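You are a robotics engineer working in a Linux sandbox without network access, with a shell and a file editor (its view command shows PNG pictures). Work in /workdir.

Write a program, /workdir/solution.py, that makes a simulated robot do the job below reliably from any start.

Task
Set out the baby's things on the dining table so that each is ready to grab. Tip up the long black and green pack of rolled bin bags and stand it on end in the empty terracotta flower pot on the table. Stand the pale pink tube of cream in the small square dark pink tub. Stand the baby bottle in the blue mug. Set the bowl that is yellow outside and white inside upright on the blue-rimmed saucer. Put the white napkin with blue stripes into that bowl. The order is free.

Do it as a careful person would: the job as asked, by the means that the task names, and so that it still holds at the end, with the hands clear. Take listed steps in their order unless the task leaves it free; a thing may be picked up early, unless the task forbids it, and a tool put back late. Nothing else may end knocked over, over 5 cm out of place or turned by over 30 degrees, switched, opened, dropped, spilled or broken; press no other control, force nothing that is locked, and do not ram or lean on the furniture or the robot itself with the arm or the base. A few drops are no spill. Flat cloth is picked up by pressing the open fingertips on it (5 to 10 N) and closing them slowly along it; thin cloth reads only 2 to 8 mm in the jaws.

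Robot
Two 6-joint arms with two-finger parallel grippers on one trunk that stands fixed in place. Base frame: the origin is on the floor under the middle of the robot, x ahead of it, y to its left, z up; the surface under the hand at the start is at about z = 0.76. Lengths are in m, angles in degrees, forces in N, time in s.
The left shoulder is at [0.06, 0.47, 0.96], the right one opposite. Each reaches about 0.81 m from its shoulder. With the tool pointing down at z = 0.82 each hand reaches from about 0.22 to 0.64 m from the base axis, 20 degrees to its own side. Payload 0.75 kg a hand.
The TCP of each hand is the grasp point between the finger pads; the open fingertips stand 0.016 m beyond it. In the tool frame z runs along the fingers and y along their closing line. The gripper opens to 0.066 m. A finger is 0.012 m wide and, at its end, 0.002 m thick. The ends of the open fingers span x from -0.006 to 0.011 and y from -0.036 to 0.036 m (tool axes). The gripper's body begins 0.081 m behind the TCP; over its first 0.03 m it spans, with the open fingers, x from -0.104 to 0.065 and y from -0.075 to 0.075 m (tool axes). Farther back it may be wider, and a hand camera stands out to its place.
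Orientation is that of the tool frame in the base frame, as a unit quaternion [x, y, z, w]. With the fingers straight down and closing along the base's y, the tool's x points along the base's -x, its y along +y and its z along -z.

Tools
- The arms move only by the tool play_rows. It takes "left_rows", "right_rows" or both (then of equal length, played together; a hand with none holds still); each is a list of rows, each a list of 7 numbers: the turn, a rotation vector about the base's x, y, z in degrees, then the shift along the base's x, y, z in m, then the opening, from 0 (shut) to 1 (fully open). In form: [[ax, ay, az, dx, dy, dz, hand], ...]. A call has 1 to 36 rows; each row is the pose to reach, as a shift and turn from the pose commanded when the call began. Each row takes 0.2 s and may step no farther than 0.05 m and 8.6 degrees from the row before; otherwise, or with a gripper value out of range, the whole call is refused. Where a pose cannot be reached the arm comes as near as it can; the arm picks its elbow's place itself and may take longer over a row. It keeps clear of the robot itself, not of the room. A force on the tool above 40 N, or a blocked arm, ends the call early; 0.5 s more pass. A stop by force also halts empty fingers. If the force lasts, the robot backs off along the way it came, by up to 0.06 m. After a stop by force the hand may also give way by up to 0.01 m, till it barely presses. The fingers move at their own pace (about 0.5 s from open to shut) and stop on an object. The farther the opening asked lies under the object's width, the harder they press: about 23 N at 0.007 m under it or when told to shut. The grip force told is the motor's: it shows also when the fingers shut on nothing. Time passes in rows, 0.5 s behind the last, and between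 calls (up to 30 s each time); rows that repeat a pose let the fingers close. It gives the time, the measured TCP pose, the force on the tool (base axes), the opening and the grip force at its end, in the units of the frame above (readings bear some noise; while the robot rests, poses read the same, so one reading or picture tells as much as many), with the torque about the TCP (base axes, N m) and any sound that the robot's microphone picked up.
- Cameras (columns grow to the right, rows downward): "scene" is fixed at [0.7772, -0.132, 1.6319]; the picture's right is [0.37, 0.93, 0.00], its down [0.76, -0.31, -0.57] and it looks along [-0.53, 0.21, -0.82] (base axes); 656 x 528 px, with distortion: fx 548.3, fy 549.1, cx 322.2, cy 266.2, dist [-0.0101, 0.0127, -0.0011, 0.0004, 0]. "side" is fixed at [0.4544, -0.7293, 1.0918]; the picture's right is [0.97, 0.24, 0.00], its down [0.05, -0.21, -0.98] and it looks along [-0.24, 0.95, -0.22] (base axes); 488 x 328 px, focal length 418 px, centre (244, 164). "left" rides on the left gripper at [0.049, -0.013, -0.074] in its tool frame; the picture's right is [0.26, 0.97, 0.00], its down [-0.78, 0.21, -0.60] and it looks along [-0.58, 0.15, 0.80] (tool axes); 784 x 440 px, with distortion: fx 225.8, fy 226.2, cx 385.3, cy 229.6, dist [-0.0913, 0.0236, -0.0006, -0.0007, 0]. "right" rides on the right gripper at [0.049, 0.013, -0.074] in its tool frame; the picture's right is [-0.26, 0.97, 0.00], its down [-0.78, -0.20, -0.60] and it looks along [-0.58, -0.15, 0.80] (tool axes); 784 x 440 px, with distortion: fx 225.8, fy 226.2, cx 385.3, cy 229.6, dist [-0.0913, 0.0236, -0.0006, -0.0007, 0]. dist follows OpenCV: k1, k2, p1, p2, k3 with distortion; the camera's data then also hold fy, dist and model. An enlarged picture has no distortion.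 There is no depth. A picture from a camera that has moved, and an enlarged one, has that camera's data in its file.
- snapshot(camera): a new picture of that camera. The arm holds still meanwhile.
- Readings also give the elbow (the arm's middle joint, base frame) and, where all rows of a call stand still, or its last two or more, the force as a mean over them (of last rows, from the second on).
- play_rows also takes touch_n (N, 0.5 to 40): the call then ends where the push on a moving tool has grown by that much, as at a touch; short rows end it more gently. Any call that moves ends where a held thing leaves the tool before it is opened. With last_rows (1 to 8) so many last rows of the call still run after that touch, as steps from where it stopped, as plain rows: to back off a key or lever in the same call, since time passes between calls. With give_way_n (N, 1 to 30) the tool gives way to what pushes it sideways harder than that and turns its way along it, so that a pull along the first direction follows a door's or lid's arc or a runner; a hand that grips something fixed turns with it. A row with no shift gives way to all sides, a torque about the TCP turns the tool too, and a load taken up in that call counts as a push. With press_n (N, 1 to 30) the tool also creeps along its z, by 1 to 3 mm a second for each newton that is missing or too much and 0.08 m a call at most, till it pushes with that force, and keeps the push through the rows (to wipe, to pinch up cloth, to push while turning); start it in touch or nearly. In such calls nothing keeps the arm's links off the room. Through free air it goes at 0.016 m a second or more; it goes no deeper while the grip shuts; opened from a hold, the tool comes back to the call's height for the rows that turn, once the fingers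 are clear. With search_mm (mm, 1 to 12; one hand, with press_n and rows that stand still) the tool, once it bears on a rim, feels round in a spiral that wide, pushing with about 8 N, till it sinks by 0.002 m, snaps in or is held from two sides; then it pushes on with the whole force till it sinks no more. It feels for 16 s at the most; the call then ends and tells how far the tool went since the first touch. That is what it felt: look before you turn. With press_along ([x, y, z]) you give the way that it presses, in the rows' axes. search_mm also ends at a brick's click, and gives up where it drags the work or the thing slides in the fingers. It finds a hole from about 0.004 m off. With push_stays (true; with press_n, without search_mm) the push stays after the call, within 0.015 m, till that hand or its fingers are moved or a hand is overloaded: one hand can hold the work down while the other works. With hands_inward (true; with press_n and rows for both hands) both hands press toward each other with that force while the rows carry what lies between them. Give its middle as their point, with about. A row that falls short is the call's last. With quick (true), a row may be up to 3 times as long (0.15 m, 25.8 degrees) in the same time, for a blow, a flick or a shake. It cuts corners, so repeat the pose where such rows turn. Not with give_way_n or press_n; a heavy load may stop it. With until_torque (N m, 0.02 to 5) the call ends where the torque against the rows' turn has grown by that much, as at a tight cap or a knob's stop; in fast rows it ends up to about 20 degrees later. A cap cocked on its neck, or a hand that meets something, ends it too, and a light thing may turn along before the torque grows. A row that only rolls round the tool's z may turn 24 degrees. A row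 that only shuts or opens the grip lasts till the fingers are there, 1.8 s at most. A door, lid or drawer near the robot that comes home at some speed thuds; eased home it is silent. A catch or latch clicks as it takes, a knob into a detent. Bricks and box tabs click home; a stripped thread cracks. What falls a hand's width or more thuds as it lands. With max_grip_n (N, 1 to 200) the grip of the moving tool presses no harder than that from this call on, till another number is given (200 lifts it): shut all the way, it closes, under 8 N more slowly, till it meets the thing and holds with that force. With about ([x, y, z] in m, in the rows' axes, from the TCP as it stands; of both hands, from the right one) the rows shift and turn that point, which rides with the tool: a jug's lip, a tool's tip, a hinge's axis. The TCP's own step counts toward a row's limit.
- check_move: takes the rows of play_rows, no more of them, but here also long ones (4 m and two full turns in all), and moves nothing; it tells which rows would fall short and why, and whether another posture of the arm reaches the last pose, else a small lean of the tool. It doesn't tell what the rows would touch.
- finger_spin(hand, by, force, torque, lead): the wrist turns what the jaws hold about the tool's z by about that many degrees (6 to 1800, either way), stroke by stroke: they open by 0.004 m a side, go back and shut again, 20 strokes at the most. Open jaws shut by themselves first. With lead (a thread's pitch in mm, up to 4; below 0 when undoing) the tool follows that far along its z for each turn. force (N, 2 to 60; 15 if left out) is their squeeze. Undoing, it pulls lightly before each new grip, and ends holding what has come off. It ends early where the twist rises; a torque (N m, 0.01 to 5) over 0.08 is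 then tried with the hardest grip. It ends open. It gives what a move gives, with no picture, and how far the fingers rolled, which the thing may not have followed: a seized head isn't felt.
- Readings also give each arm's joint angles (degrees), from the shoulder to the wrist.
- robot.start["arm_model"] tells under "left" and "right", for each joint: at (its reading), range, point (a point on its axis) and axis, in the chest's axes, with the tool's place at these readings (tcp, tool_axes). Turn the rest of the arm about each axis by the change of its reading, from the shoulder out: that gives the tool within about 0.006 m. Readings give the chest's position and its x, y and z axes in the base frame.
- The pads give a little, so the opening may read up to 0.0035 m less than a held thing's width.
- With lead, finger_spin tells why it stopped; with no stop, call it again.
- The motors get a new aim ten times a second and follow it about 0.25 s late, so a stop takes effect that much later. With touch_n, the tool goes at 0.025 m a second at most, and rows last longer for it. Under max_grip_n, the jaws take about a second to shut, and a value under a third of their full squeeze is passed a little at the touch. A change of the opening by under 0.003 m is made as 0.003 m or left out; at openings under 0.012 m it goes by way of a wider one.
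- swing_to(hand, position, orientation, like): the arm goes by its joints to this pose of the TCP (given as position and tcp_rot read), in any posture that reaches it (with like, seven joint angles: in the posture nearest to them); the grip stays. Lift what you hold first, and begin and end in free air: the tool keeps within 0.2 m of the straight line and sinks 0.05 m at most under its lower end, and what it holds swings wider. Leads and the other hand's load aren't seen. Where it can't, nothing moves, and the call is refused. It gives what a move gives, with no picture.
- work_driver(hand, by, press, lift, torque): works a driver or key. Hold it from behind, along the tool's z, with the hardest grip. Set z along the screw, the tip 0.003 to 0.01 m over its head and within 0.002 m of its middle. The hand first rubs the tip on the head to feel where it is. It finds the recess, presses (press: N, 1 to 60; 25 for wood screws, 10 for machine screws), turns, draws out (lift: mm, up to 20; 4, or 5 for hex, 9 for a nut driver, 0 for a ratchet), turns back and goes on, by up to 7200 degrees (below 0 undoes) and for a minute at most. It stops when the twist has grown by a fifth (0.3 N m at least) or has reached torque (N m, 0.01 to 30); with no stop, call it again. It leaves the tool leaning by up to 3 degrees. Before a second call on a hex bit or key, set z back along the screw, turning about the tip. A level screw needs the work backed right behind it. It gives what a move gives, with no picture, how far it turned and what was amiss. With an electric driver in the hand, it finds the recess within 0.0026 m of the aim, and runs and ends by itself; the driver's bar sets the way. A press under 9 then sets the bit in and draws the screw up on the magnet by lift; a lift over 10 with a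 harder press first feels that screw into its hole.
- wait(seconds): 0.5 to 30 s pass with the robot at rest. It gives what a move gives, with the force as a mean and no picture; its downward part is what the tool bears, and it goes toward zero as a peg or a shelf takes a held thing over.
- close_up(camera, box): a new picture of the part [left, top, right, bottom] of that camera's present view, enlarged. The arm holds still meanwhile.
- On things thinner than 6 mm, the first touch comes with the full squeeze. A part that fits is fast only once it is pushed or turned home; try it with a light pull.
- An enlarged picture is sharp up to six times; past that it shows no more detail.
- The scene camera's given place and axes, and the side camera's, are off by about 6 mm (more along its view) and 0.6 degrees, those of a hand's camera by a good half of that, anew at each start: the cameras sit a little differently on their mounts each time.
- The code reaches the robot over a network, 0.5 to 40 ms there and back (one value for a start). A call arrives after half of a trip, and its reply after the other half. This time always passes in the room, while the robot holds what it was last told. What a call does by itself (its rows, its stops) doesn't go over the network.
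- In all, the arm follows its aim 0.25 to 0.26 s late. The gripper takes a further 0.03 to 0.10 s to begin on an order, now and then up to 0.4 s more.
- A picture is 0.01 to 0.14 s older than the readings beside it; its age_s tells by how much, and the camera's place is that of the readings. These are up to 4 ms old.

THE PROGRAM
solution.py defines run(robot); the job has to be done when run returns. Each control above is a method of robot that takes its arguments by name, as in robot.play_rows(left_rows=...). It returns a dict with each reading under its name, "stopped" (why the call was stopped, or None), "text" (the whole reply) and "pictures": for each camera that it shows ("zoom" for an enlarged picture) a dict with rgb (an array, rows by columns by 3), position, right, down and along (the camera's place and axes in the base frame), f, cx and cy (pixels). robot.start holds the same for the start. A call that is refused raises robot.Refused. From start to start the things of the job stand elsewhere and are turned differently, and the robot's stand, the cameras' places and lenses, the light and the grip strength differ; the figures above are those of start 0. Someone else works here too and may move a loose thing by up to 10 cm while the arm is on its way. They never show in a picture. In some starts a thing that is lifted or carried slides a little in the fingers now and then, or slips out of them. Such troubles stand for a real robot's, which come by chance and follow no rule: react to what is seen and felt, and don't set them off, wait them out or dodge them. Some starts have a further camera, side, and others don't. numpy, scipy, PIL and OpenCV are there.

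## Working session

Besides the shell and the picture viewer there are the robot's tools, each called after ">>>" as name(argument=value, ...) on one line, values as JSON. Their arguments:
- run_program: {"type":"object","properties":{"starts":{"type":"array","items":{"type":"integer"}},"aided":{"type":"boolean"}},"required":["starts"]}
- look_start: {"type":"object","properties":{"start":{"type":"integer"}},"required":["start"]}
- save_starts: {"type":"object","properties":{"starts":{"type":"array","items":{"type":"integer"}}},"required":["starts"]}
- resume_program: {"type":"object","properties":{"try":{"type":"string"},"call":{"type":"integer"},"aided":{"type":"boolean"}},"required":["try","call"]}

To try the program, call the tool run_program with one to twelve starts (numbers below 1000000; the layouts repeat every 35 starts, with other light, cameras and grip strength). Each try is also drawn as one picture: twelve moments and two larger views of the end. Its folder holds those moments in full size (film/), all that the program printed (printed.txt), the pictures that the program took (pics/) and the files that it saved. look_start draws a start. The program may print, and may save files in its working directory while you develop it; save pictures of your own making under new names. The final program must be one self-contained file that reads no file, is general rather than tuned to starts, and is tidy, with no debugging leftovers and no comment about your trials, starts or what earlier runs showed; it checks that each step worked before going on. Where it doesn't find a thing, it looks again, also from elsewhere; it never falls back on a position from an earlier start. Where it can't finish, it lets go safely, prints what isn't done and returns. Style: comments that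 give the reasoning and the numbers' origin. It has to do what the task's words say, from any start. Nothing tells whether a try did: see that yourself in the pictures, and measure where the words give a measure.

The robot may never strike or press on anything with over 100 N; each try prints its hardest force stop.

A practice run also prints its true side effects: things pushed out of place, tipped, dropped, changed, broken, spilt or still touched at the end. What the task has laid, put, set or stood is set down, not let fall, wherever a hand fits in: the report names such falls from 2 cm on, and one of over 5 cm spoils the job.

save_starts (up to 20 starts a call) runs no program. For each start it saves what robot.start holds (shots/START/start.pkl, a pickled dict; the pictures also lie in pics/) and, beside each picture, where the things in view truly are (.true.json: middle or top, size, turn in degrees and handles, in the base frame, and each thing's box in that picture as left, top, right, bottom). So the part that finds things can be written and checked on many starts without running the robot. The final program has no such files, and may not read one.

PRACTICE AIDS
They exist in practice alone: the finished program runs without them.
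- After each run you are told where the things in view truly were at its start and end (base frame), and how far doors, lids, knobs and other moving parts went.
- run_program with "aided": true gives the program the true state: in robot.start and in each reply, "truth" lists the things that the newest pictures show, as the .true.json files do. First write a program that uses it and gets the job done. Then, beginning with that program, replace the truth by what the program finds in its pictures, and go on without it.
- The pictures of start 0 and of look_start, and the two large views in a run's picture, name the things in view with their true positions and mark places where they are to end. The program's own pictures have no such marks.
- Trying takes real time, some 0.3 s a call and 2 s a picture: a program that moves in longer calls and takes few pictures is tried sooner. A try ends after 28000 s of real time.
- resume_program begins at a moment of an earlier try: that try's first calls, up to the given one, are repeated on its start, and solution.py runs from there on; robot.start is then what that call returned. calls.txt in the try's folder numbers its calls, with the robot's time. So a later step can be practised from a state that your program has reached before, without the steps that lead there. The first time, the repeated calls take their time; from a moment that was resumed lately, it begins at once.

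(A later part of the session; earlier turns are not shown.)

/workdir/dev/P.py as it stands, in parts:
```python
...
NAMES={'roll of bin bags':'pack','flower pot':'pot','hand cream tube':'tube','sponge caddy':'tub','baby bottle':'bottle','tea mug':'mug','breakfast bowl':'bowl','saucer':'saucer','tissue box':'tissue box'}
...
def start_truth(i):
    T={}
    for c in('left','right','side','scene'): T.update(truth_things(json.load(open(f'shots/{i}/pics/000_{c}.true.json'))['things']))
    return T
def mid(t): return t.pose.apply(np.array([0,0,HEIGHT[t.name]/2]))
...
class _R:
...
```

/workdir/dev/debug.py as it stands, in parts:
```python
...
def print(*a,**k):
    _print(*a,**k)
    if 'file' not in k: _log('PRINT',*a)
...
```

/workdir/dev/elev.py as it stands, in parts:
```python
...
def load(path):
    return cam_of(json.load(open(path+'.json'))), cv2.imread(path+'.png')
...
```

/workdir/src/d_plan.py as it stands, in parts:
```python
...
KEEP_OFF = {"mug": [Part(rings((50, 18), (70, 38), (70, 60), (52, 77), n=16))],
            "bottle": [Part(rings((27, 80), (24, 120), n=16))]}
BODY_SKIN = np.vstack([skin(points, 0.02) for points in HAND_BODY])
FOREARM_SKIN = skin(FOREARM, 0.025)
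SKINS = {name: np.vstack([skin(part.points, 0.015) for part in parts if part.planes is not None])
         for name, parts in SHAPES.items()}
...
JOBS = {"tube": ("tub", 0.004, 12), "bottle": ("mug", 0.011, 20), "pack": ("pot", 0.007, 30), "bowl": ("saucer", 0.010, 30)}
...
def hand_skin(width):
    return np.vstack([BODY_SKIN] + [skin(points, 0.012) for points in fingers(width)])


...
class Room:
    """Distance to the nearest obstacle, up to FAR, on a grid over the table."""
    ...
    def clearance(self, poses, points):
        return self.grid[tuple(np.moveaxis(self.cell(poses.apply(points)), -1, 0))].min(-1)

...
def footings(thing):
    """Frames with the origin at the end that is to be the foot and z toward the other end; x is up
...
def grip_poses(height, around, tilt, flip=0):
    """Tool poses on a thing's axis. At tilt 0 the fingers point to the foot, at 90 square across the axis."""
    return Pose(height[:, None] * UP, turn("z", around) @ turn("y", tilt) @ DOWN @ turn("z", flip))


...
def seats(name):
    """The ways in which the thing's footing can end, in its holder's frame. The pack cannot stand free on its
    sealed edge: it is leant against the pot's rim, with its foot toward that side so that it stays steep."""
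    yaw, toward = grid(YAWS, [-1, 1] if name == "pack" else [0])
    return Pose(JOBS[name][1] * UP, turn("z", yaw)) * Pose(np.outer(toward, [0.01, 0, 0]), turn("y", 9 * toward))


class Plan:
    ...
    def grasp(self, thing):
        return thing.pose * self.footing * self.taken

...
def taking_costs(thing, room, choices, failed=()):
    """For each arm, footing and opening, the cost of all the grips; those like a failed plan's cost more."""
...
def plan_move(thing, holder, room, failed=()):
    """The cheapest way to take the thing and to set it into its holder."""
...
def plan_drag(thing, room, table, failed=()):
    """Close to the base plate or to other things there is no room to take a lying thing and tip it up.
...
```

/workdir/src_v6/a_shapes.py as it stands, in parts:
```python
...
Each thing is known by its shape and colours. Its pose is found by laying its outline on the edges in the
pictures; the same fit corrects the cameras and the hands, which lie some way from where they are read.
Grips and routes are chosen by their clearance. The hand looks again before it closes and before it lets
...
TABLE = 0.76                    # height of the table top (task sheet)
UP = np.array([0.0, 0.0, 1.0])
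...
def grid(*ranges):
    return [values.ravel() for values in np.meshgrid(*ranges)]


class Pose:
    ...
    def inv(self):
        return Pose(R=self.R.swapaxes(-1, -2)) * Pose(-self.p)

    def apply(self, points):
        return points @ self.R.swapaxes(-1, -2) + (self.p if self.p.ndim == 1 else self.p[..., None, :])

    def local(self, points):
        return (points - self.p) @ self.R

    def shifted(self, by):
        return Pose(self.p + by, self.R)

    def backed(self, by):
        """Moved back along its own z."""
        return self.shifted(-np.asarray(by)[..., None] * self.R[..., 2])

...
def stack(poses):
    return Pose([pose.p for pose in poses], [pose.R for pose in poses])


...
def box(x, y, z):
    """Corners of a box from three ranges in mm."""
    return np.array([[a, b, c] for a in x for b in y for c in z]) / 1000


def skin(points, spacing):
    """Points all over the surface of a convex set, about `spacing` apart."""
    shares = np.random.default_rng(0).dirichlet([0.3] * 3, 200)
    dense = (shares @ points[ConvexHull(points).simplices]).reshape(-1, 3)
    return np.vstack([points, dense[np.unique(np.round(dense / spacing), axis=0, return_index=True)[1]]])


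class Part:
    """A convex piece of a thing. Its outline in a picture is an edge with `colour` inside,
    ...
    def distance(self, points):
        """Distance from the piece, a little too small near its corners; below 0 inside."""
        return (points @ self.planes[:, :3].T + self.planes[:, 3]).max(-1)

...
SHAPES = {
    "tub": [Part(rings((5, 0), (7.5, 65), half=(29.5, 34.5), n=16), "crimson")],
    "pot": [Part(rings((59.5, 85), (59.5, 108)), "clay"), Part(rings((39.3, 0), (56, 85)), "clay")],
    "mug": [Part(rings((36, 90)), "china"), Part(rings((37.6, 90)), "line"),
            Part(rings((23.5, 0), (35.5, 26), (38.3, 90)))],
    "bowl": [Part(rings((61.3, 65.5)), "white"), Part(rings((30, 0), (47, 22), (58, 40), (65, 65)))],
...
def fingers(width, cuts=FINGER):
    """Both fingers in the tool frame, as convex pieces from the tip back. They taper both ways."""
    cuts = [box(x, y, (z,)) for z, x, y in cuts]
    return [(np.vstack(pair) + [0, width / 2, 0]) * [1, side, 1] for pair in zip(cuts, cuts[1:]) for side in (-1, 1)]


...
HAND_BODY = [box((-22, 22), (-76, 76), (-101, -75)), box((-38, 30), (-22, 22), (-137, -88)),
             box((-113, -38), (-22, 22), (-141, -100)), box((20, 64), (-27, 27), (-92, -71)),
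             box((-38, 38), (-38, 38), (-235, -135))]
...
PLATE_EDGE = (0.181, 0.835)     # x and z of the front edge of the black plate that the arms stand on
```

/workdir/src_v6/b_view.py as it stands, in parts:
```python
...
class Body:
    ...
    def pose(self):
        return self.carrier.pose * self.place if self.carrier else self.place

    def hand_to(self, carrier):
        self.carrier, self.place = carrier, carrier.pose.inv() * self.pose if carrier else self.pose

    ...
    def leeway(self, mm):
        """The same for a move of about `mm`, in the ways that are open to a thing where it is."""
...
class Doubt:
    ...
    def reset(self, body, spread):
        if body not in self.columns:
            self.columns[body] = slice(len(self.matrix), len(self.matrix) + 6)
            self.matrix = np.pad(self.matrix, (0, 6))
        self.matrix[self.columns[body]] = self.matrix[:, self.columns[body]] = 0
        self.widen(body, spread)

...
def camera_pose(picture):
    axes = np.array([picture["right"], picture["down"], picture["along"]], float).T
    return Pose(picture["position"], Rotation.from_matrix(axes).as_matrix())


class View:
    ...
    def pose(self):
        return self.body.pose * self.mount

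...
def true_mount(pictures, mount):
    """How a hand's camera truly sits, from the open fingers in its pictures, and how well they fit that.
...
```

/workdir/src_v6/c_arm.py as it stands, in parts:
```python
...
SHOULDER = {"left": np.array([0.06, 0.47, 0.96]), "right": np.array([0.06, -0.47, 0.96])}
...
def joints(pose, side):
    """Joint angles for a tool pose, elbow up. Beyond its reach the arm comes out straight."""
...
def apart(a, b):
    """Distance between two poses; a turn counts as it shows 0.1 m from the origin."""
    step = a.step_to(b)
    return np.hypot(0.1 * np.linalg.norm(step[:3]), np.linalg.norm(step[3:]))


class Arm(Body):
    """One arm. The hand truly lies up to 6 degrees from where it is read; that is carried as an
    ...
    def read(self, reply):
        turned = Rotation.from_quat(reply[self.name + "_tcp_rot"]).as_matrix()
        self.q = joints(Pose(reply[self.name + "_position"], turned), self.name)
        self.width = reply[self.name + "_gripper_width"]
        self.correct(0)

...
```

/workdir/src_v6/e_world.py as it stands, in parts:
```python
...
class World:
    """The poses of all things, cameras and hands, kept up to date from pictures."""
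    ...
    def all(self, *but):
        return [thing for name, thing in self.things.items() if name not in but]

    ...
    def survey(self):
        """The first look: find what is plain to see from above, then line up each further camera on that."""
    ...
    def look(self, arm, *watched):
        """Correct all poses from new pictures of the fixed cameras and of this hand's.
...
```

```bash
cd /workdir && cat > dev/c1.py <<'EOF'
import sys; sys.path.insert(0,'dev')
from P import *
def clear(T,name,poses,pts):
    P=np.vstack([p.apply(pts) for p in poses]); out={}
    out['plate']=np.hypot(np.maximum(P[:,0]-PLATE_EDGE[0],0),np.maximum(P[:,2]-PLATE_EDGE[1],0)).min()
    for n,t in T.items():
        if n!=name: out[n]=min(part.distance(t.pose.local(P)).min() for part in SHAPES[n]+KEEP_OFF.get(n,[]) if part.planes is not None)
    return ' '.join('%s %.0f'%(n,v*1000) for n,v in sorted(out.items(),key=lambda kv:kv[1]) if v<.02)
def table_of(T):
    spots=np.vstack([box((350,450),(0,200),(0,))]+[t.pose.apply(SKINS[t.name]) for t in T.values()])
    return Part(np.vstack([spots*[1,1,0],spots*[1,1,0]+2*UP]))
def appr(g): return [g.backed(b) for b in (0,.015,.03,.045,.06)]
if __name__=='__main__':
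  for i in map(int,sys.argv[1:]):
    T=start_truth(i); table=table_of(T)
    if len(T)<8: print(i,'missing',set(NAMES.values())-set(T))
    for n in('tube','bottle'):
        room=Room([t for t in T.values() if t is not T[n]]); p=plan_move(T[n],T[JOBS[n][0]],room)
        print(i,n,p.side,'%.1f'%p.cost,clear(T,n,appr(p.grasp(T[n])),hand_skin(p.width)))
        T[n].place=T[JOBS[n][0]].pose*seats(n)[0]
    room=Room([t for t in T.values() if t is not T['pack']]); pk=T['pack']
    p=plan_move(pk,T['pot'],room)
    print(i,'pack x %.3f'%mid(pk)[0],p.side,'%.1f'%p.cost,p.side and clear(T,'pack',appr(p.grasp(pk)),hand_skin(p.width)))
    if p.cost>25:
        d,g=plan_drag(pk,room,table)
        if g is not None:
            print(i,'   drag',d.side,'%.1f'%d.cost,d.taken.p*1000,'dir',d.grasp(pk).R[:,2],'|',clear(T,'pack',appr(d.grasp(pk)),hand_skin(d.width)),'| goal',(g.p-d.grasp(pk).p)*1000,clear(T,'pack',appr(g),hand_skin(d.width)))
            pk.place=g*d.grasp(pk).inv()*pk.pose; p=plan_move(pk,T['pot'],room)
            print(i,'   then',p.side,'%.1f'%p.cost,p.side and clear(T,'pack',appr(p.grasp(pk)),hand_skin(p.width)))
    sys.stdout.flush()
EOF
(python3 dev/c1.py $(seq 0 17) > /tmp/c1a.txt 2>&1 &) ; timeout 560 python3 dev/c1.py $(seq 18 34) > /tmp/c1b.txt 2>&1; sleep 20; cat /tmp/c1a.txt /tmp/c1b.txt
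```

```text
0 tube left 6.8 
0 bottle right 3.1 
0 pack x 0.229 left 253.0 plate 0 tub 4 pot 7 tube 10
0    drag left 11.4 [  9.    5.2 151. ] dir [-0.43 -0.5  -0.75] | pot 14 plate 15 | goal [30. 40.  0.] saucer 14 pot 16
0    then left 8.2 
1 tube left 6.4 plate 18
1 bottle right 3.2 
1 pack x 0.229 left 146.9 plate 0 pot 10 tub 10
1    drag left 15.2 [ 11.2   -3.   148.11] dir [-0.25  0.26 -0.93] | plate 5 tube 7 tub 11 pot 14 | goal [10.  0.  0.] tub 5 pot 6 tube 8 plate 15
1    then left 27.3 tub 5 plate 5 tube 11 pot 17
2 tube left 5.5 
2 bottle right 4.3 
2 pack x 0.229 left 147.5 plate 0 tub 2 pot 5 tube 16
2    drag left 13.3 [  6.28   2.93 149.  ] dir [-0.37 -0.5  -0.78] | plate 9 pot 16 | goal [30. 40.  0.] pot 13 saucer 15
2    then left 9.3 saucer 18
3 tube right 9.1 tub 16 bottle 19
3 bottle right 3.1 
3 pack x 0.279 left 9.7 
4 tube left 7.6 
4 bottle right 3.1 
4 pack x 0.235 left 27.5 plate 10 pot 14 saucer 15
4    drag left 12.2 [  6.9   0.6 149. ] dir [-0.14 -0.49 -0.86] | plate 11 pot 14 | goal [30. 40.  0.] 
4    then left 8.3 
5 tube right 5.6 
5 bottle right 3.1 
5 pack x 0.229 left 261.5 plate 0 pot 10
5    drag left 19.6 [  9.42   4.39 151.  ] dir [-0.37 -0.5  -0.78] | plate 11 pot 12 | goal [30. 40.  0.] saucer 15
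5    then left 10.5 saucer 18
6 tube right 5.3 
6 bottle right 3.2 
6 pack x 0.279 left 5.6 
7 tube right 5.6 
7 bottle right 3.3 
7 pack x 0.229 left 41.0 plate 1 tub 4
7    drag left 7.6 [ 10.88   5.07 105.  ] dir [-0.42 -0.   -0.91] | plate 17 | goal [ 40. -20.   0.] 
7    then left 5.0 
8 tube left 5.0 
8 bottle right 3.2 
8 pack x 0.245 left 11.7 plate 15
9 tube left 5.0 
9 bottle right 3.1 
9 pack x 0.279 left 3.8 
10 tube left 5.1 
10 bottle right 3.2 
10 pack x 0.229 left 253.0 plate 0 pot 7 tub 18
10    drag left 11.4 [  9.    5.2 151. ] dir [-0.43 -0.5  -0.75] | pot 14 plate 15 | goal [40. 40.  0.] saucer 17
10    then left 6.2 
11 tube left 7.1 
11 bottle right 3.2 
11 pack x 0.312 left 14.9 tub 13 pot 17
12 tube right 5.5 
12 bottle right 3.2 
12 pack x 0.279 left 8.9 
13 tube left 7.5 
13 bottle right 3.2 
13 pack x 0.294 left 4.8 
14 tube left 5.4 
14 bottle right 3.1 
14 pack x 0.233 left 18.6 plate 14
15 tube left 5.4 
15 bottle right 3.3 
15 pack x 0.238 left 16.4 plate 11
16 tube right 13.3 mug 10 tub 11
16 bottle right 3.1 
16 pack x 0.349 left 4.4 
17 tube right 7.7 
17 bottle right 3.6 
17 pack x 0.229 left 254.6 plate 0 tub 4 pot 7 tube 15
17    drag left 10.9 [  9.    5.2 151. ] dir [-0.43 -0.5  -0.75] | pot 14 plate 15 | goal [40. 20.  0.] pot 13 saucer 14
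17    then left 11.4 
18 tube right 6.2 
18 bottle right 3.7 
18 pack x 0.229 left 154.3 plate 0 pot 3
18    drag left 13.3 [ 10.89  -3.96 148.11] dir [-0.33  0.26 -0.91] | plate 11 tub 11 pot 15 tube 20 | goal [ 20. -20.   0.] tube 4 tub 6
18    then left 12.5 tub 11 pot 13 plate 14
19 tube left 7.2 
19 bottle right 3.5 
19 pack x 0.223 left 257.6 plate 0 pot 1
19    drag left 15.4 [ 10.88  -5.07 105.  ] dir [-0.42  0.02 -0.91] | tub 8 plate 11 tube 11 pot 16 | goal [ 10. -20.   0.] tube 3 tub 3 pot 15 plate 20
19    then left 32.5 tub 5 plate 5 tube 13
20 tube left 4.8 
20 bottle right 3.5 
20 pack x 0.251 left 8.5 plate 20
21 tube left 7.4 
21 bottle right 3.1 
21 pack x 0.229 left 41.0 plate 1 tub 14 pot 14 tube 20
21    drag left 11.6 [  7.52  -2.74 145.  ] dir [-0.34  0.   -0.94] | pot 11 plate 11 tub 13 tube 16 | goal [20.  0.  0.] tub 2 pot 6 tube 12
21    then left 15.6 tub 9 plate 12 pot 13 tube 19
22 tube right 8.4 
22 bottle right 3.2 
22 pack x 0.279 left 4.2 
23 tube right 7.0 
23 bottle right 3.0 
23 pack x 0.296 left 4.5 
24 tube left 6.8 tub 18
24 bottle right 3.4 
24 pack x 0.279 left 13.4 plate 18
25 tube right 5.7 
25 bottle right 4.4 
25 pack x 0.279 left 4.1 
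26 tube right 8.9 
26 bottle right 3.2 
26 pack x 0.277 left 8.3 
27 tube left 5.9 
27 bottle right 3.1 
27 pack x 0.218 left 363.2 plate 0
27    drag left 20.7 [  8.88   7.45 148.11] dir [-0.62 -0.26 -0.74] | pot 7 plate 9 | goal [50. 20.  0.] pot 12 saucer 15
27    then left 6.2 
28 tube left 5.3 
28 bottle right 3.0 
28 pack x 0.279 left 12.0 tub 18
29 tube left 5.5 
29 bottle right 8.8 
29 pack x 0.229 left 148.7 plate 0 pot 6
29    drag left 11.4 [ 10.51  -4.9  148.11] dir [-0.41  0.26 -0.88] | tub 12 plate 15 pot 16 tube 19 | goal [20.  0.  0.] tub 7 pot 11 tube 13
29    then left 17.4 plate 11 tub 15 pot 15 tube 18
30 tube right 6.5 tub 20
30 bottle right 4.0 
30 pack x 0.282 left 10.1 
31 tube left 5.9 
31 bottle right 3.2 
31 pack x 0.229 left 40.9 plate 1 pot 14
31    drag left 9.6 [  7.    -3.27 127.07] dir [-0.41  0.26 -0.88] | plate 14 pot 16 | goal [ 20. -20.   0.] pot 13 tub 16
31    then left 10.2 plate 17
32 tube left 7.1 
32 bottle left 8.6 
32 pack x 0.221 left 363.1 plate 0
32    drag left 13.8 [ 10.51  -4.9  108.11] dir [-0.42  0.24 -0.88] | plate 9 tub 15 | goal [40. 20.  0.] tub 13
32    then left 6.9 
33 tube left 5.0 
33 bottle right 3.3 
33 pack x 0.279 left 7.0 
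34 tube right 4.7 
34 bottle right 4.4 
34 pack x 0.279 left 11.0 tub 18 plate 18
```

```bash
cd /workdir && cat runs/036_start137/pics/114_left.json; echo; cat runs/036_start137/pics/113_side.json; echo; sed -n 95,112p runs/036_start137/calls.txt; cat dev/h2.py | head -40; echo ----; cat dev/x_pack.py
```

```text
{"position": [0.3049, 0.1758, 0.898], "right": [0.7963, 0.2573, -0.5474], "down": [0.4018, -0.9016, 0.1607], "along": [-0.4521, -0.3479, -0.8213], "f": 225.8, "cx": 385.3, "cy": 229.6, "fy": 226.2, "dist": [-0.0913, 0.0236, -0.0006, -0.0007, 0], "model": "radial", "age_s": 0.047}
{"position": [0.9634, 0.5575, 1.239], "right": [-0.5538, 0.8326, 0.0], "down": [0.3522, 0.2343, -0.9061], "along": [-0.7544, -0.5018, -0.423], "f": 416.7, "cx": 244.0, "cy": 164.0, "age_s": 0.105}
95 134.5 s snapshot
96 134.6 s snapshot
97 134.6 s snapshot
98 139.4 s play_rows
99 139.4 s snapshot
100 139.5 s snapshot
101 139.5 s snapshot
102 141.4 s play_rows
103 141.5 s snapshot
104 141.5 s snapshot
105 141.5 s snapshot
106 147.7 s play_rows
107 149.2 s play_rows
108 151.8 s play_rows
109 153.5 s play_rows
110 157.8 s play_rows
111 157.8 s snapshot
112 157.8 s snapshot
import sys; sys.path.insert(0,'dev')
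import P
from P import *
rej=[]
_s=P.seen_through
def st(views,t,o):
    r=_s(views,t,o)
    if r: rej.append((t.name,mid(t)))
    return r
P.seen_through=st
for i in map(int,sys.argv[1:]):
    r=P._R(); r.start=pickle.load(open(f'shots/{i}/start.pkl','rb')); T=start_truth(i); out=''
    for ns in (0,1):
        rej.clear(); w=World(r); w.cameras=w.cameras[:2-ns]; w.survey()
        out+=' || miss %s'%w.missing()
        out+=' wrong %s'%[(n,round(1000*np.linalg.norm(mid(t)-mid(T[n])))) for n,t in w.things.items() if n in T and np.linalg.norm(mid(t)-mid(T[n]))>.025]
        out+=' rejected-true %s'%[n for n,p in rej if n in T and np.linalg.norm(p-mid(T[n]))<.02]+' rej %d'%len(rej)
    print(i,out,flush=True)
----

def run(robot):
    world=World(robot); arm=world.arms['left']
    for a in world.arms.values(): rest(world,a)
    world.survey(); pack=world.things['pack']
    def tr(tag):
        o=robot.snapshot(camera='side'); T=[t for t in o['truth'] if t['name'].startswith('roll')]
        _log('TRUTH',tag,T and (T[0]['centre'],T[0]['yaw'],T[0]['tilt']),'w %.1f'%(arm.width*1000),arm.pose.p*1000)
    for h,alpha in ((.135,0),(.143,22),(.115,0)):
        foot=min(footings(pack),key=lambda f:f.p[1]); foot=pack.pose.inv()*foot
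        g=grip_poses(np.array([h]),0,90-alpha,0)[0]
        travel(world,arm,(pack.pose*foot*g).backed(.07))
        world.look(arm,'pack')
        foot=pack.pose.inv()*min(footings(pack),key=lambda f:f.p[1])
        arm.go(pack.pose*foot*g,tries=2); p0=arm.pose; F=pack.pose*foot
        arm.set_width(0,max_grip_n=30); tr('closed %s'%((h,alpha),))
        try:
            for z in (.04,.065,.085,.1,.115,.13):
                if z>h-.005: break
                arm.go(p0.shifted(z*UP)); tr('z %.3f'%z)
            arm.go(p0.shifted((h-.045)*UP+F.R[:,2]*.025)); tr('back')
            arm.go(p0.shifted(.002*UP+F.R[:,2]*.025)); tr('down')
        except Trouble as e: _log(e); tr('lost')
        arm.set_width(.066); arm.go(arm.pose.shifted(.08*UP))
        del world.things['pack']; world.look(arm); pack=world.things['pack']
```

```bash
cd /workdir && python3 - <<'EOF'
import cv2,numpy as np,glob
def tile(f,box=None,w=640):
    im=cv2.imread(f); h,W=im.shape[:2]
    if box: im=im[int(h*box[1]):int(h*box[3]),int(W*box[0]):int(W*box[2])]
    c=cv2.resize(im,(w,400),interpolation=cv2.INTER_CUBIC); c=(255*(c/255.)**.65).astype(np.uint8)
    cv2.putText(c,f.split('start')[1],(4,24),0,.7,(0,255,255),2); return c
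A='runs/036_start132/pics/'; 
r1=[tile(A+'%03d_scene.png'%n,(.15,.15,.85,.7)) for n in (105,109,113)]
r2=[tile(A+'%03d_side.png'%n,(.25,.25,.85,.82)) for n in (106,110,114)]
r3=[tile(A+'%03d_left.png'%n) for n in (107,111,115)]
cv2.imwrite('view/z132.png',np.vstack([np.hstack(r) for r in (r1,r2,r3)]))
EOF
```

```text
(no output)
```

View /workdir/view/z132.png

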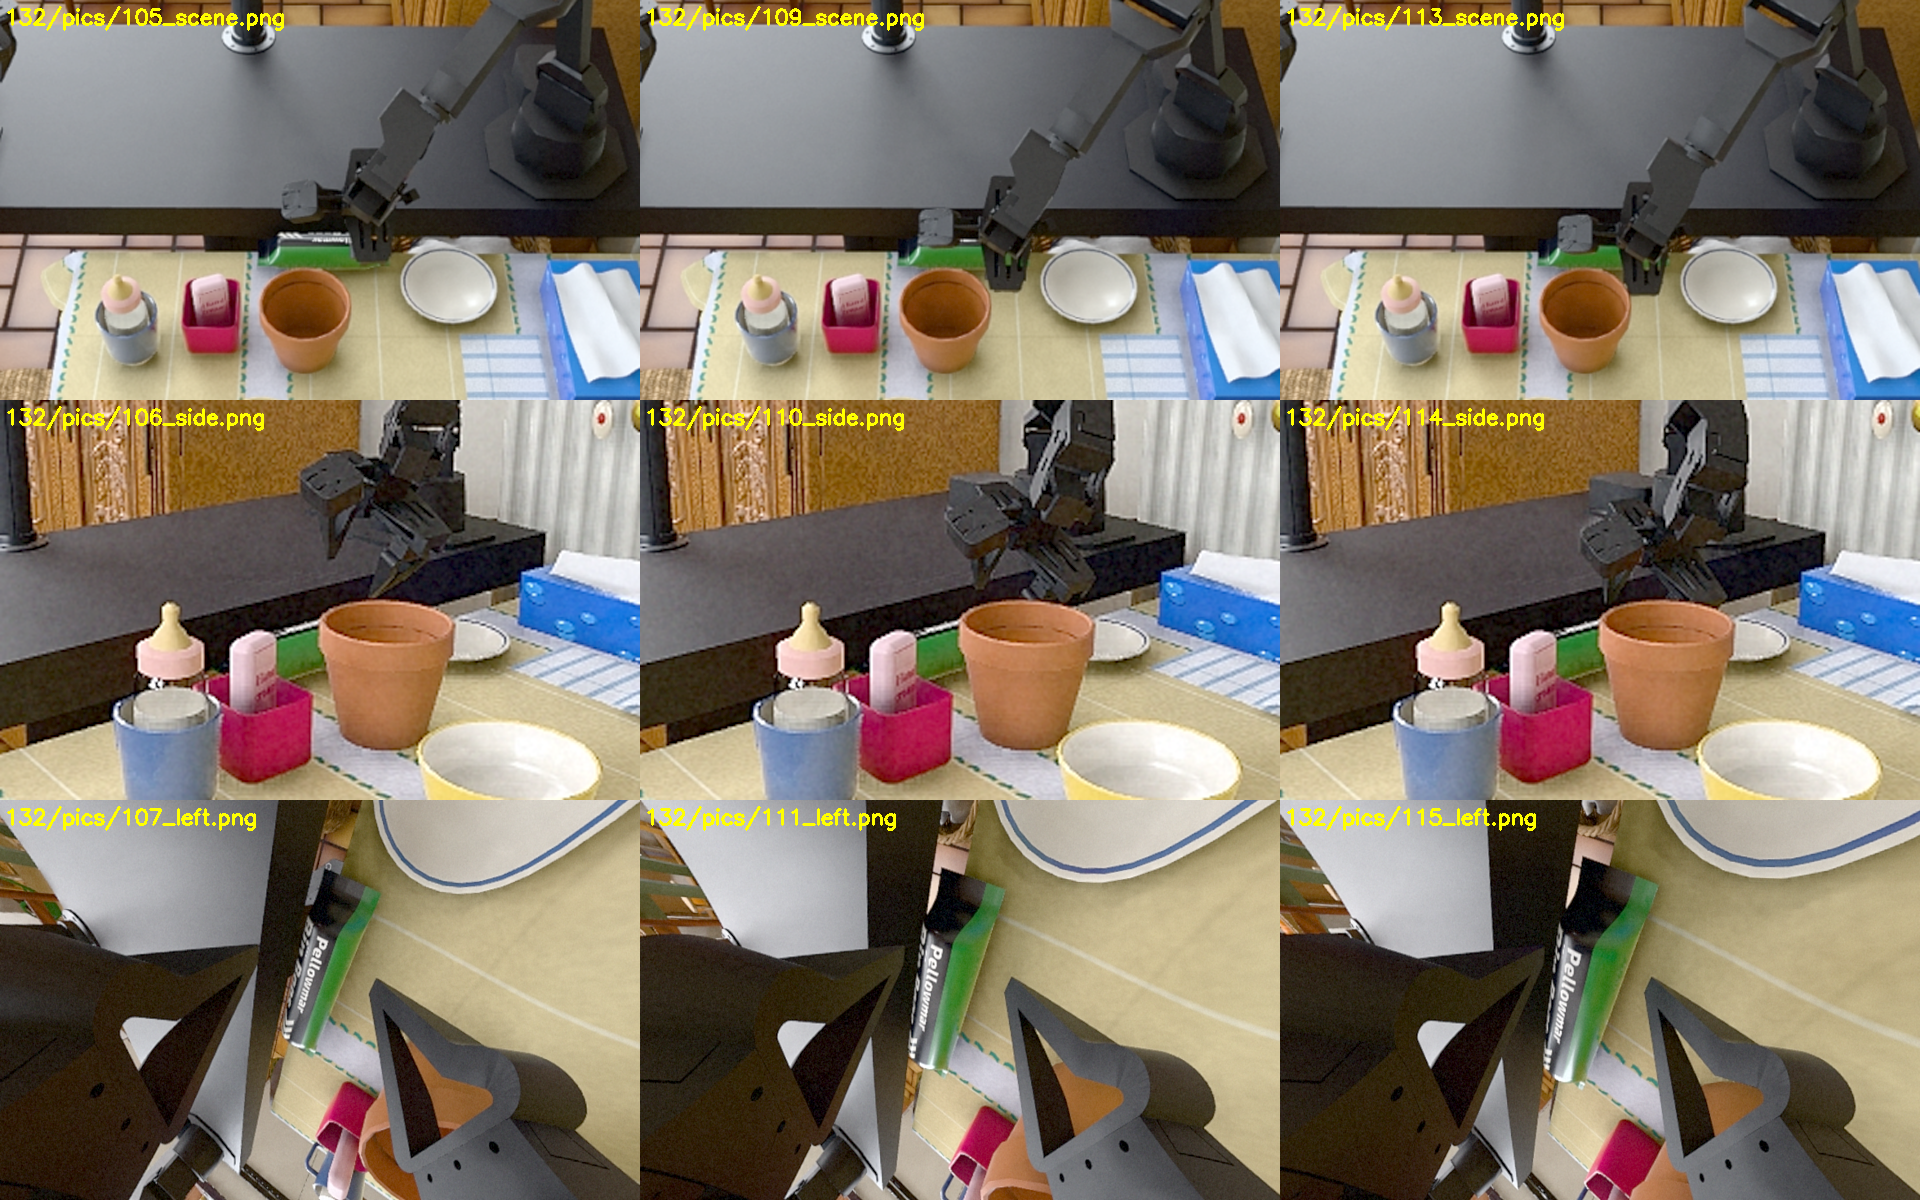

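```bash
cd /workdir && cat > dev/c2.py <<'EOF'
import sys; sys.path.insert(0,'dev')
import P
from P import *
from c1 import clear, appr, table_of
from PIL import Image
def pic(d,n,cam):
    f='%s/pics/%03d_%s'%(d,n,cam); J=json.load(open(f+'.json')); J['rgb']=np.array(Image.open(f+'.png').convert('RGB')); return J
def replay(d,layout,ns,side='left'):
    S=pickle.load(open(f'shots/{layout}/start.pkl','rb'))
    r=P._R(); r.start=S; nominal={s:Arm(r,s).mount for s in SHOULDER}
    S=dict(S); S['pictures']={c:pic(d,0,c) for c in('scene','side','left','right')}
    def setpose(S,s,p):
        h=camera_pose(p)*nominal[s].inv(); S[s+'_position']=h.p; S[s+'_tcp_rot']=Rotation.from_matrix(h.R).as_quat()
    for s in SHOULDER: setpose(S,s,S['pictures'][s])
    r.start=S; w=World(r)
    fs=sorted(glob.glob(d+'/pics/*.png')); seq=[(int(f.split('/')[-1][:3]),f.split('_')[-1][:-4]) for f in fs]; seq=[x for x in seq if x[0]]
    first=[k for k,x in enumerate(seq) if x[1]=='scene'][0]
    for s in SHOULDER:
        ps=[S['pictures'][s]]+[pic(d,n,c) for n,c in seq[:first] if c==s]
        w.arms[s].mount,sh=true_mount(ps,w.arms[s].mount)
    for n,c in seq[first:first+4]:
        S['pictures'][c]=pic(d,n,c)
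        if c in SHOULDER: setpose(S,c,S['pictures'][c]); w.arms[c].read(S)
    w.survey(); T=start_truth(layout)
    print('shift',np.median([mid(t)-mid(T[n]) for n,t in w.things.items() if n in T],0)*1000)
    for n in('tube','bottle'):
        t=w.things[n]; t.place=w.things[JOBS[n][0]].pose*seats(n)[0]; t.hand_to(w.things[JOBS[n][0]]); w.doubt.reset(t,t.leeway(15))
    arm=w.arms[side]
    for n in ns:
        for k,c in enumerate(('scene','side',side)): S['pictures'][c]=pic(d,n+k,c)
        q=arm.q; setpose(S,side,S['pictures'][side]); S[side+'_gripper_width']=.06; arm.read(S); arm.travelled=abs(arm.q-q)
        w.look(arm,'pack')
        pk=w.things['pack']; rel=[f.inv()*arm.pose for f in footings(pk)]
        print(n,'hand',arm.pose.p*1000,'dir',arm.pose.R[:,2],'y',arm.pose.R[:,1],'| clear now',clear(w.things,'pack',[arm.pose],hand_skin(.06)),'| +30',clear(w.things,'pack',[arm.pose.backed(-.015),arm.pose.backed(-.03)],hand_skin(.06)),'| pack',mid(pk)*1000,'%.1f'%np.degrees(np.arctan2(pk.pose.R[1,2],pk.pose.R[0,2])), 'to pack',min(part.distance(pk.pose.local(arm.pose.backed(-.03).apply(hand_skin(.06)))).min() for part in SHAPES['pack'][:2])*1000)
        print('    shift',np.median([mid(t)-mid(T[n]) for n,t in w.things.items() if n in T and not t.carrier],0)*1000,'tub',(mid(w.things['tub'])-mid(T['tub']))*1000,'yaw',np.degrees(np.arctan2(w.things['tub'].pose.R[1,0],w.things['tub'].pose.R[0,0])))
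    return w
if __name__=='__main__':
    replay('runs/036_start137',32,(108,112,116)); replay('runs/036_start132',27,(105,109,113))
EOF
python3 dev/c2.py
```

```text
shift [-2.55  1.54  0.01]
108 hand [251.   148.88 882.08] dir [-0.5   0.24 -0.83] y [ 0.87  0.09 -0.49] | clear now  | +30  | pack [213.74 175.18 787.31] 93.2 to pack 31.738606855527124
    shift [-5.88  1.4   0.01] tub [-5.21  1.22 -0.03] yaw 56.65935067923445
112 hand [261.95 146.14 841.53] dir [-0.64  0.22 -0.74] y [ 0.76  0.05 -0.64] | clear now tub 9 tube 12 | +30 tub -3 tube 12 | pack [213.8  175.92 787.14] 93.5 to pack 13.998196113137851
    shift [-6.07  1.65  0.02] tub [-5.58  1.72 -0.04] yaw 56.715227495210044
116 hand [243.83 155.67 827.42] dir [-0.58  0.22 -0.79] y [ 0.82  0.07 -0.57] | clear now tub 13 | +30 tub 8 plate 10 | pack [213.88 175.33 787.14] 93.4 to pack 5.20423002650958
    shift [-6.06  1.3   0.02] tub [-6.02  1.38 -0.04] yaw 56.73711438726411
shift [-0.19  5.04 -0.  ]
105 hand [244.26 178.97 877.5 ] dir [-0.45 -0.04 -0.89] y [ 0.89  0.04 -0.45] | clear now  | +30 pot 16 | pack [216.27 126.   783.  ] 89.5 to pack 28.147904965350282
    shift [-1.04  4.29 -0.  ] tub [-1.85  4.87 -0.  ] yaw 89.57806218133236
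109 hand [253.92 178.64 844.53] dir [-0.52 -0.01 -0.85] y [ 0.85 -0.02 -0.52] | clear now pot 1 | +30 pot -1 | pack [215.32 125.49 782.94] 90.5 to pack 15.21433050669323
    shift [-0.03  3.69 -0.01] tub [-0.98  4.36 -0.01] yaw 89.51897874751818
113 hand [244.54 173.77 825.13] dir [-0.54 -0.04 -0.84] y [ 0.84 -0.   -0.54] | clear now pot -1 | +30 pot -1 plate 12 | pack [217.12 125.47 785.85] 88.9 to pack 3.905135346394549
    shift [ 0.22  3.25 -0.01] tub [-0.48  3.83 -0.01] yaw 89.59664117872201
```

```bash
cd /workdir && cat > dev/c3.py <<'EOF'
import sys; sys.path.insert(0,'dev')
import P
from P import *
from c1 import clear, appr, table_of
def setup(i,dx):
    T=start_truth(i)
    for t in T.values(): t.place=t.place.shifted(np.array([dx,0,0]))
    for n in('tube','bottle'): T[n].place=T[JOBS[n][0]].pose*seats(n)[0]
    return T,Room([t for t in T.values() if t is not T['pack']])
def best(T,room,tilts,heights,backs,widths,arounds=np.arange(-40,41,5),top=1):
    pk=T['pack']; out=[]
    around,flip,tilt,height,back,width=grid(arounds,[0,180],tilts,heights,backs,widths)
    pin=grip_poses(height,around,tilt,flip).backed(back)
    cost=(around/30)**2+200*back+20*abs(height-.095)
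    for side,f,w,these,c in taking_costs(pk,room,(pin,pin,cost,width)):
        out+=[(c[j],side,f,w,these[j]) for j in range(top)]
    for c,side,f,w,k in sorted(out,key=lambda o:o[0])[:top]:
        g=f*pin[k]; low=g.apply(hand_skin(w))[:,2].min()-TABLE
        print('   %.1f %s around %d tilt %d h %.3f back %.3f w %.3f y %.0f dir'%(c,side,around[k],tilt[k],height[k],back[k],w,g.p[1]*1000),g.R[:,2],'q5 %.0f'%np.degrees(joints(g,side)[4]),'table %.1f'%(low*1000),clear(T,'pack',appr(g),hand_skin(w)))
if __name__=='__main__':
  for i,dx in ((32,0),(32,-.006),(27,0),(27,-.003),(1,0),(1,-.004),(19,0),(19,-.004),(18,-.004),(21,-.004),(29,-.004),(2,-.004)):
    T,room=setup(i,dx); print(i,dx)
    best(T,room,[60,75,90],[.105,.125,.145],[.008,.012],[.06])
    best(T,room,[45,52.5,60,67.5,75,82.5,90,105],[.1,.115,.13,.145,.158],[.008,.012],[.06],top=2)
EOF
python3 dev/c3.py
```

```text
32 0
   13.8 left around -25 tilt 75 h 0.105 back 0.012 w 0.060 y 160 dir [-0.42  0.24 -0.88] q5 74 table 7.3 plate 9 tub 15
   13.6 left around -25 tilt 82 h 0.130 back 0.008 w 0.060 y 137 dir [-0.43  0.11 -0.9 ] q5 68 table 4.8 plate 9 tub 13
   13.6 left around -25 tilt 82 h 0.130 back 0.008 w 0.060 y 137 dir [-0.43  0.11 -0.9 ] q5 68 table 4.5 plate 9 tub 13
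32 -0.006
   21.3 left around -30 tilt 90 h 0.125 back 0.012 w 0.060 y 143 dir [-0.5  -0.03 -0.87] q5 65 table 6.5 plate 6 tub 12
   20.9 left around -30 tilt 75 h 0.115 back 0.012 w 0.060 y 150 dir [-0.5   0.23 -0.84] q5 78 table 5.8 plate 5 tub 7 tube 9
   20.9 left around -25 tilt 82 h 0.130 back 0.012 w 0.060 y 137 dir [-0.43  0.11 -0.9 ] q5 68 table 8.4 plate 5 tub 13
27 0
   20.7 left around 40 tilt 75 h 0.145 back 0.012 w 0.060 y 175 dir [-0.62 -0.26 -0.74] q5 65 table 1.7 pot 7 plate 9
   20.6 left around 40 tilt 67 h 0.130 back 0.012 w 0.060 y 162 dir [-0.59 -0.38 -0.71] q5 62 table 1.4 pot 7 plate 9
   20.7 left around 40 tilt 75 h 0.145 back 0.012 w 0.060 y 175 dir [-0.62 -0.26 -0.74] q5 65 table 1.7 pot 7 plate 9
27 -0.003
   23.6 left around 40 tilt 60 h 0.105 back 0.012 w 0.060 y 138 dir [-0.56 -0.5  -0.66] q5 59 table 0.1 plate 5 pot 10
   22.3 left around 35 tilt 90 h 0.158 back 0.012 w 0.060 y 185 dir [-0.57 -0.   -0.82] q5 68 table 4.4 plate 5 pot 8
   23.4 left around 35 tilt 82 h 0.145 back 0.012 w 0.060 y 174 dir [-0.57 -0.13 -0.81] q5 64 table 4.0 plate 5 pot 6
1 0
   15.2 left around -15 tilt 75 h 0.145 back 0.012 w 0.060 y 107 dir [-0.25  0.26 -0.93] q5 74 table 13.0 plate 5 tube 7 tub 11 pot 14
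   14.0 left around -20 tilt 82 h 0.145 back 0.008 w 0.060 y 109 dir [-0.34  0.13 -0.93] q5 69 table 6.7 tub 8 plate 11 pot 11 tube 16
   14.7 left around -20 tilt 90 h 0.158 back 0.008 w 0.060 y 97 dir [-0.34  0.   -0.94] q5 62 table 7.5 tub 6 pot 11 plate 11 tube 18
1 -0.004
   21.0 left around -20 tilt 75 h 0.145 back 0.012 w 0.060 y 107 dir [-0.33  0.26 -0.91] q5 77 table 9.7 tube 5 tub 6 plate 7
   16.8 left around -20 tilt 82 h 0.145 back 0.008 w 0.060 y 109 dir [-0.34  0.13 -0.93] q5 68 table 6.7 plate 7 tub 8 pot 11 tube 16
   17.0 left around -20 tilt 82 h 0.145 back 0.012 w 0.060 y 108 dir [-0.34  0.13 -0.93] q5 69 table 10.5 tub 7 plate 8 pot 12 tube 16
19 0
   15.4 left around -25 tilt 90 h 0.105 back 0.012 w 0.060 y 84 dir [-0.42  0.02 -0.91] q5 69 table 8.9 tub 8 plate 11 tube 11 pot 16
   15.3 left around -25 tilt 90 h 0.100 back 0.012 w 0.060 y 89 dir [-0.42  0.02 -0.91] q5 68 table 8.9 tub 8 plate 11 pot 13 tube 13
   15.3 left around -25 tilt 90 h 0.100 back 0.012 w 0.060 y 89 dir [-0.42  0.02 -0.91] q5 68 table 8.9 tub 8 plate 11 pot 13 tube 13
19 -0.004
   20.5 left around -25 tilt 90 h 0.105 back 0.012 w 0.060 y 84 dir [-0.42  0.02 -0.91] q5 68 table 8.9 plate 7 tub 8 tube 11 pot 16
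   20.4 left around -25 tilt 90 h 0.100 back 0.012 w 0.060 y 89 dir [-0.42  0.02 -0.91] q5 68 table 8.9 plate 7 tub 8 pot 13 tube 13
   20.4 left around -25 tilt 90 h 0.100 back 0.012 w 0.060 y 89 dir [-0.42  0.02 -0.91] q5 68 table 8.9 plate 7 tub 8 pot 13 tube 13
18 -0.004
   16.0 left around -25 tilt 75 h 0.145 back 0.012 w 0.060 y 57 dir [-0.41  0.26 -0.88] q5 87 table 7.3 tube 10 tub 11 plate 11 pot 14
   14.8 left around -25 tilt 82 h 0.158 back 0.008 w 0.060 y 46 dir [-0.42  0.13 -0.9 ] q5 80 table 4.5 tub 9 plate 11 tube 15 pot 15
   15.8 right around -25 tilt 82 h 0.158 back 0.008 w 0.060 y 46 dir [-0.42  0.13 -0.9 ] q5 73 table 4.5 tub 9 plate 11 tube 15 pot 15
21 -0.004
   16.4 left around -25 tilt 90 h 0.145 back 0.012 w 0.060 y 110 dir [-0.42  0.   -0.91] q5 65 table 8.9 pot 8 tub 8 plate 13 tube 14
   16.4 left around -25 tilt 90 h 0.145 back 0.012 w 0.060 y 110 dir [-0.42  0.   -0.91] q5 65 table 8.9 pot 8 tub 8 plate 13 tube 14
   16.4 left around -25 tilt 90 h 0.145 back 0.012 w 0.060 y 110 dir [-0.42  0.   -0.91] q5 65 table 8.9 pot 8 tub 8 tube 11 plate 13
29 -0.004
   12.5 left around -30 tilt 75 h 0.145 back 0.012 w 0.060 y 107 dir [-0.48  0.26 -0.84] q5 85 table 5.1 tub 10 tube 13 plate 13 pot 14
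   12.5 left around -30 tilt 75 h 0.145 back 0.012 w 0.060 y 107 dir [-0.48  0.26 -0.84] q5 85 table 5.1 tub 10 tube 13 plate 13 pot 14
   14.0 left around -30 tilt 82 h 0.158 back 0.012 w 0.060 y 95 dir [-0.5   0.13 -0.86] q5 78 table 5.8 tub 8 pot 12 plate 14 tube 19
2 -0.004
   16.4 left around 30 tilt 60 h 0.145 back 0.012 w 0.060 y 216 dir [-0.43 -0.5  -0.75] q5 51 table 5.3 pot 10 plate 11
   12.5 left around 30 tilt 67 h 0.158 back 0.012 w 0.060 y 228 dir [-0.46 -0.38 -0.8 ] q5 53 table 4.5 plate 13 pot 16 saucer 16
   14.1 left around 30 tilt 60 h 0.158 back 0.012 w 0.060 y 229 dir [-0.43 -0.5  -0.75] q5 52 table 5.3 plate 11 saucer 12 pot 16
```

```bash
cd /workdir && cat > dev/c4.py <<'EOF'
import sys; sys.path.insert(0,'dev')
import P
from P import *
from c1 import clear, appr, table_of
from c2 import replay
w=replay('runs/036_start137',32,(108,112))
pk=w.things['pack']; room=Room(w.all('pack'))
f=max(footings(pk),key=lambda f:f.p[1])
for around in (-40,-35,-30):
    g=f*grip_poses(np.array([.105]),around,75,0).backed(.012)[0]
    g2=f*grip_poses(np.array([.105]),around,75,180).backed(.012)[0]
    g=min((g,g2),key=lambda g:apart(g,w.arms['left'].pose))
    print(around,g.p*1000,g.R[:,2])
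    for b in np.arange(0,.061,.0075): print('  %.4f'%b,'grid %.1f'%(1000*room.clearance(stack([g.backed(b)]),hand_skin(.06))[0]),clear(w.things,'pack',[g.backed(b)],hand_skin(.06)))
d,goal=plan_drag(pk,room,w.table); print(d.cost,d.grasp(pk).p,d.grasp(pk).R[:,2])
EOF
python3 dev/c4.py
```

```text
shift [-2.55  1.54  0.01]
108 hand [251.   148.88 882.08] dir [-0.5   0.24 -0.83] y [ 0.87  0.09 -0.49] | clear now  | +30  | pack [213.74 175.18 787.31] 93.2 to pack 31.738606855527124
    shift [-5.88  1.4   0.01] tub [-5.21  1.22 -0.03] yaw 56.65935067923445
112 hand [261.95 146.14 841.53] dir [-0.64  0.22 -0.74] y [ 0.76  0.05 -0.64] | clear now tub 9 tube 12 | +30 tub -3 tube 12 | pack [213.8  175.92 787.14] 93.5 to pack 13.998196113137851
    shift [-6.07  1.65  0.02] tub [-5.58  1.72 -0.04] yaw 56.715227495210044
-40 [222.04 163.26 795.96] [-0.64  0.22 -0.74]
  0.0000 grid 5.6 tub 3 plate 6
  0.0075 grid -3.0 tub -2 plate 11
  0.0150 grid 2.3 tub 2 plate 16
  0.0225 grid 1.0 tub -0
  0.0300 grid 2.1 tub 1
  0.0375 grid 1.0 tub 1 tube 19
  0.0450 grid 5.0 tub 6 tube 16
  0.0525 grid 13.0 tub 12 tube 14
  0.0600 grid 9.0 tub 9 tube 14
-35 [221.24 163.2  796.58] [-0.57  0.23 -0.79]
  0.0000 grid 3.0 plate 5 tub 5
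  0.0075 grid 7.0 plate 9 tub 9
  0.0150 grid 5.1 tub 5 plate 13
  0.0225 grid 8.6 tub 8 plate 17
  0.0300 grid 5.0 tub 6
  0.0375 grid 13.0 tub 12
  0.0450 grid 17.0 tub 18
  0.0525 grid 18.2 tub 17
  0.0600 grid 16.0 tub 17
-30 [220.39 163.15 797.12] [-0.5   0.23 -0.84]
  0.0000 grid 3.0 plate 3 tub 14
  0.0075 grid 7.0 plate 7 tub 12
  0.0150 grid 11.0 plate 11 tub 15
  0.0225 grid 11.7 tub 11 plate 15
  0.0300 grid 17.0 tub 17 plate 18
  0.0375 grid 22.4 
  0.0450 grid 25.9 
  0.0525 grid 21.0 
  0.0600 grid 25.0 
21.73401781765763 [0.22 0.13 0.8 ] [-0.5  -0.03 -0.87]
```

```bash
cd /workdir && ls -d src* && diff -r src src_v6 && echo same && grep -n "visit_cost\|hand_skin\|BODY_SKIN" src/*.py | cut -c1-190 && python3 - <<'EOF'
import sys; sys.path.insert(0,'dev')
from P import *
print(len(BODY_SKIN),len(hand_skin(.06)),len(FOREARM_SKIN))
for sp in (.006,.008,.01):
    ps=[np.vstack([p,p-.06*UP]) for p in fingers(.06)+HAND_BODY]
    print(sp,[len(skin(p,sp)) for p in ps],[len(skin(p,.02)) for p in ps])
EOF
```

```text
src
src_v0
src_v1
src_v2
src_v3
src_v4
src_v5
src_v6
same
src/d_plan.py:8:BODY_SKIN = np.vstack([skin(points, 0.02) for points in HAND_BODY])
src/d_plan.py:21:def hand_skin(width):
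src/d_plan.py:22:    return np.vstack([BODY_SKIN] + [skin(points, 0.012) for points in fingers(width)])
src/d_plan.py:73:    def visit_cost(self, side, tools, points, rise):
src/d_plan.py:133:        cost = cost + unease(np.min([part.distance(poses.apply(BODY_SKIN)).min(-1) for part in SHAPES[name][:2]], 0)) / 2
src/d_plan.py:193:                cost = own_cost[these] + room.visit_cost(side, tools, hand_skin(width), LIFT)
src/d_plan.py:205:        points = hand_skin(width)
src/d_plan.py:212:            plan.cost += (room.visit_cost(side, placed, points, hover_height(name)) + 0.5 * swing).min()
src/d_plan.py:241:    cost = 30 * np.hypot(dx, dy) + abs(yaw) / 20 + room.visit_cost(best.side, goals, hand_skin(best.width), LIFT) / 2
src/d_plan.py:244:        cost += (unease(room.clearance(poses, body)) + room.cost(best.side, poses, hand_skin(0.05))) / 2
src/f_job.py:38:    points = np.vstack([hand_skin(arm.width if load else max(arm.width, arm.opening * WIDEST))]
src/f_job.py:187:            cost = Room(world.all(name)).visit_cost(arm.name, goals, hand_skin(plan.width), hover)
src/f_job.py:214:    cost = 20 * np.linalg.norm(shifts, axis=1) + room.visit_cost(arm.name, path[0].shifted(shifts), hand_skin(plan.width), LIFT)
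src/f_job.py:257:    cost = Room(world.all("bowl", "saucer") if in_bowl else world.all()).visit_cost(arm.name, poses, hand_skin(WIDEST), 0.1)
src/f_job.py:363:    room, points = Room(world.all()), hand_skin(arm.width)
324 610 232
0.006 [387, 387, 435, 435, 446, 446, 862, 624, 703, 477, 802] [54, 54, 40, 40, 52, 52, 129, 111, 94, 58, 178]
0.008 [256, 256, 232, 232, 271, 271, 643, 467, 450, 315, 688] [54, 54, 40, 40, 52, 52, 129, 111, 94, 58, 178]
0.01 [140, 140, 192, 192, 206, 206, 424, 296, 276, 224, 558] [54, 54, 40, 40, 52, 52, 129, 111, 94, 58, 178]
```

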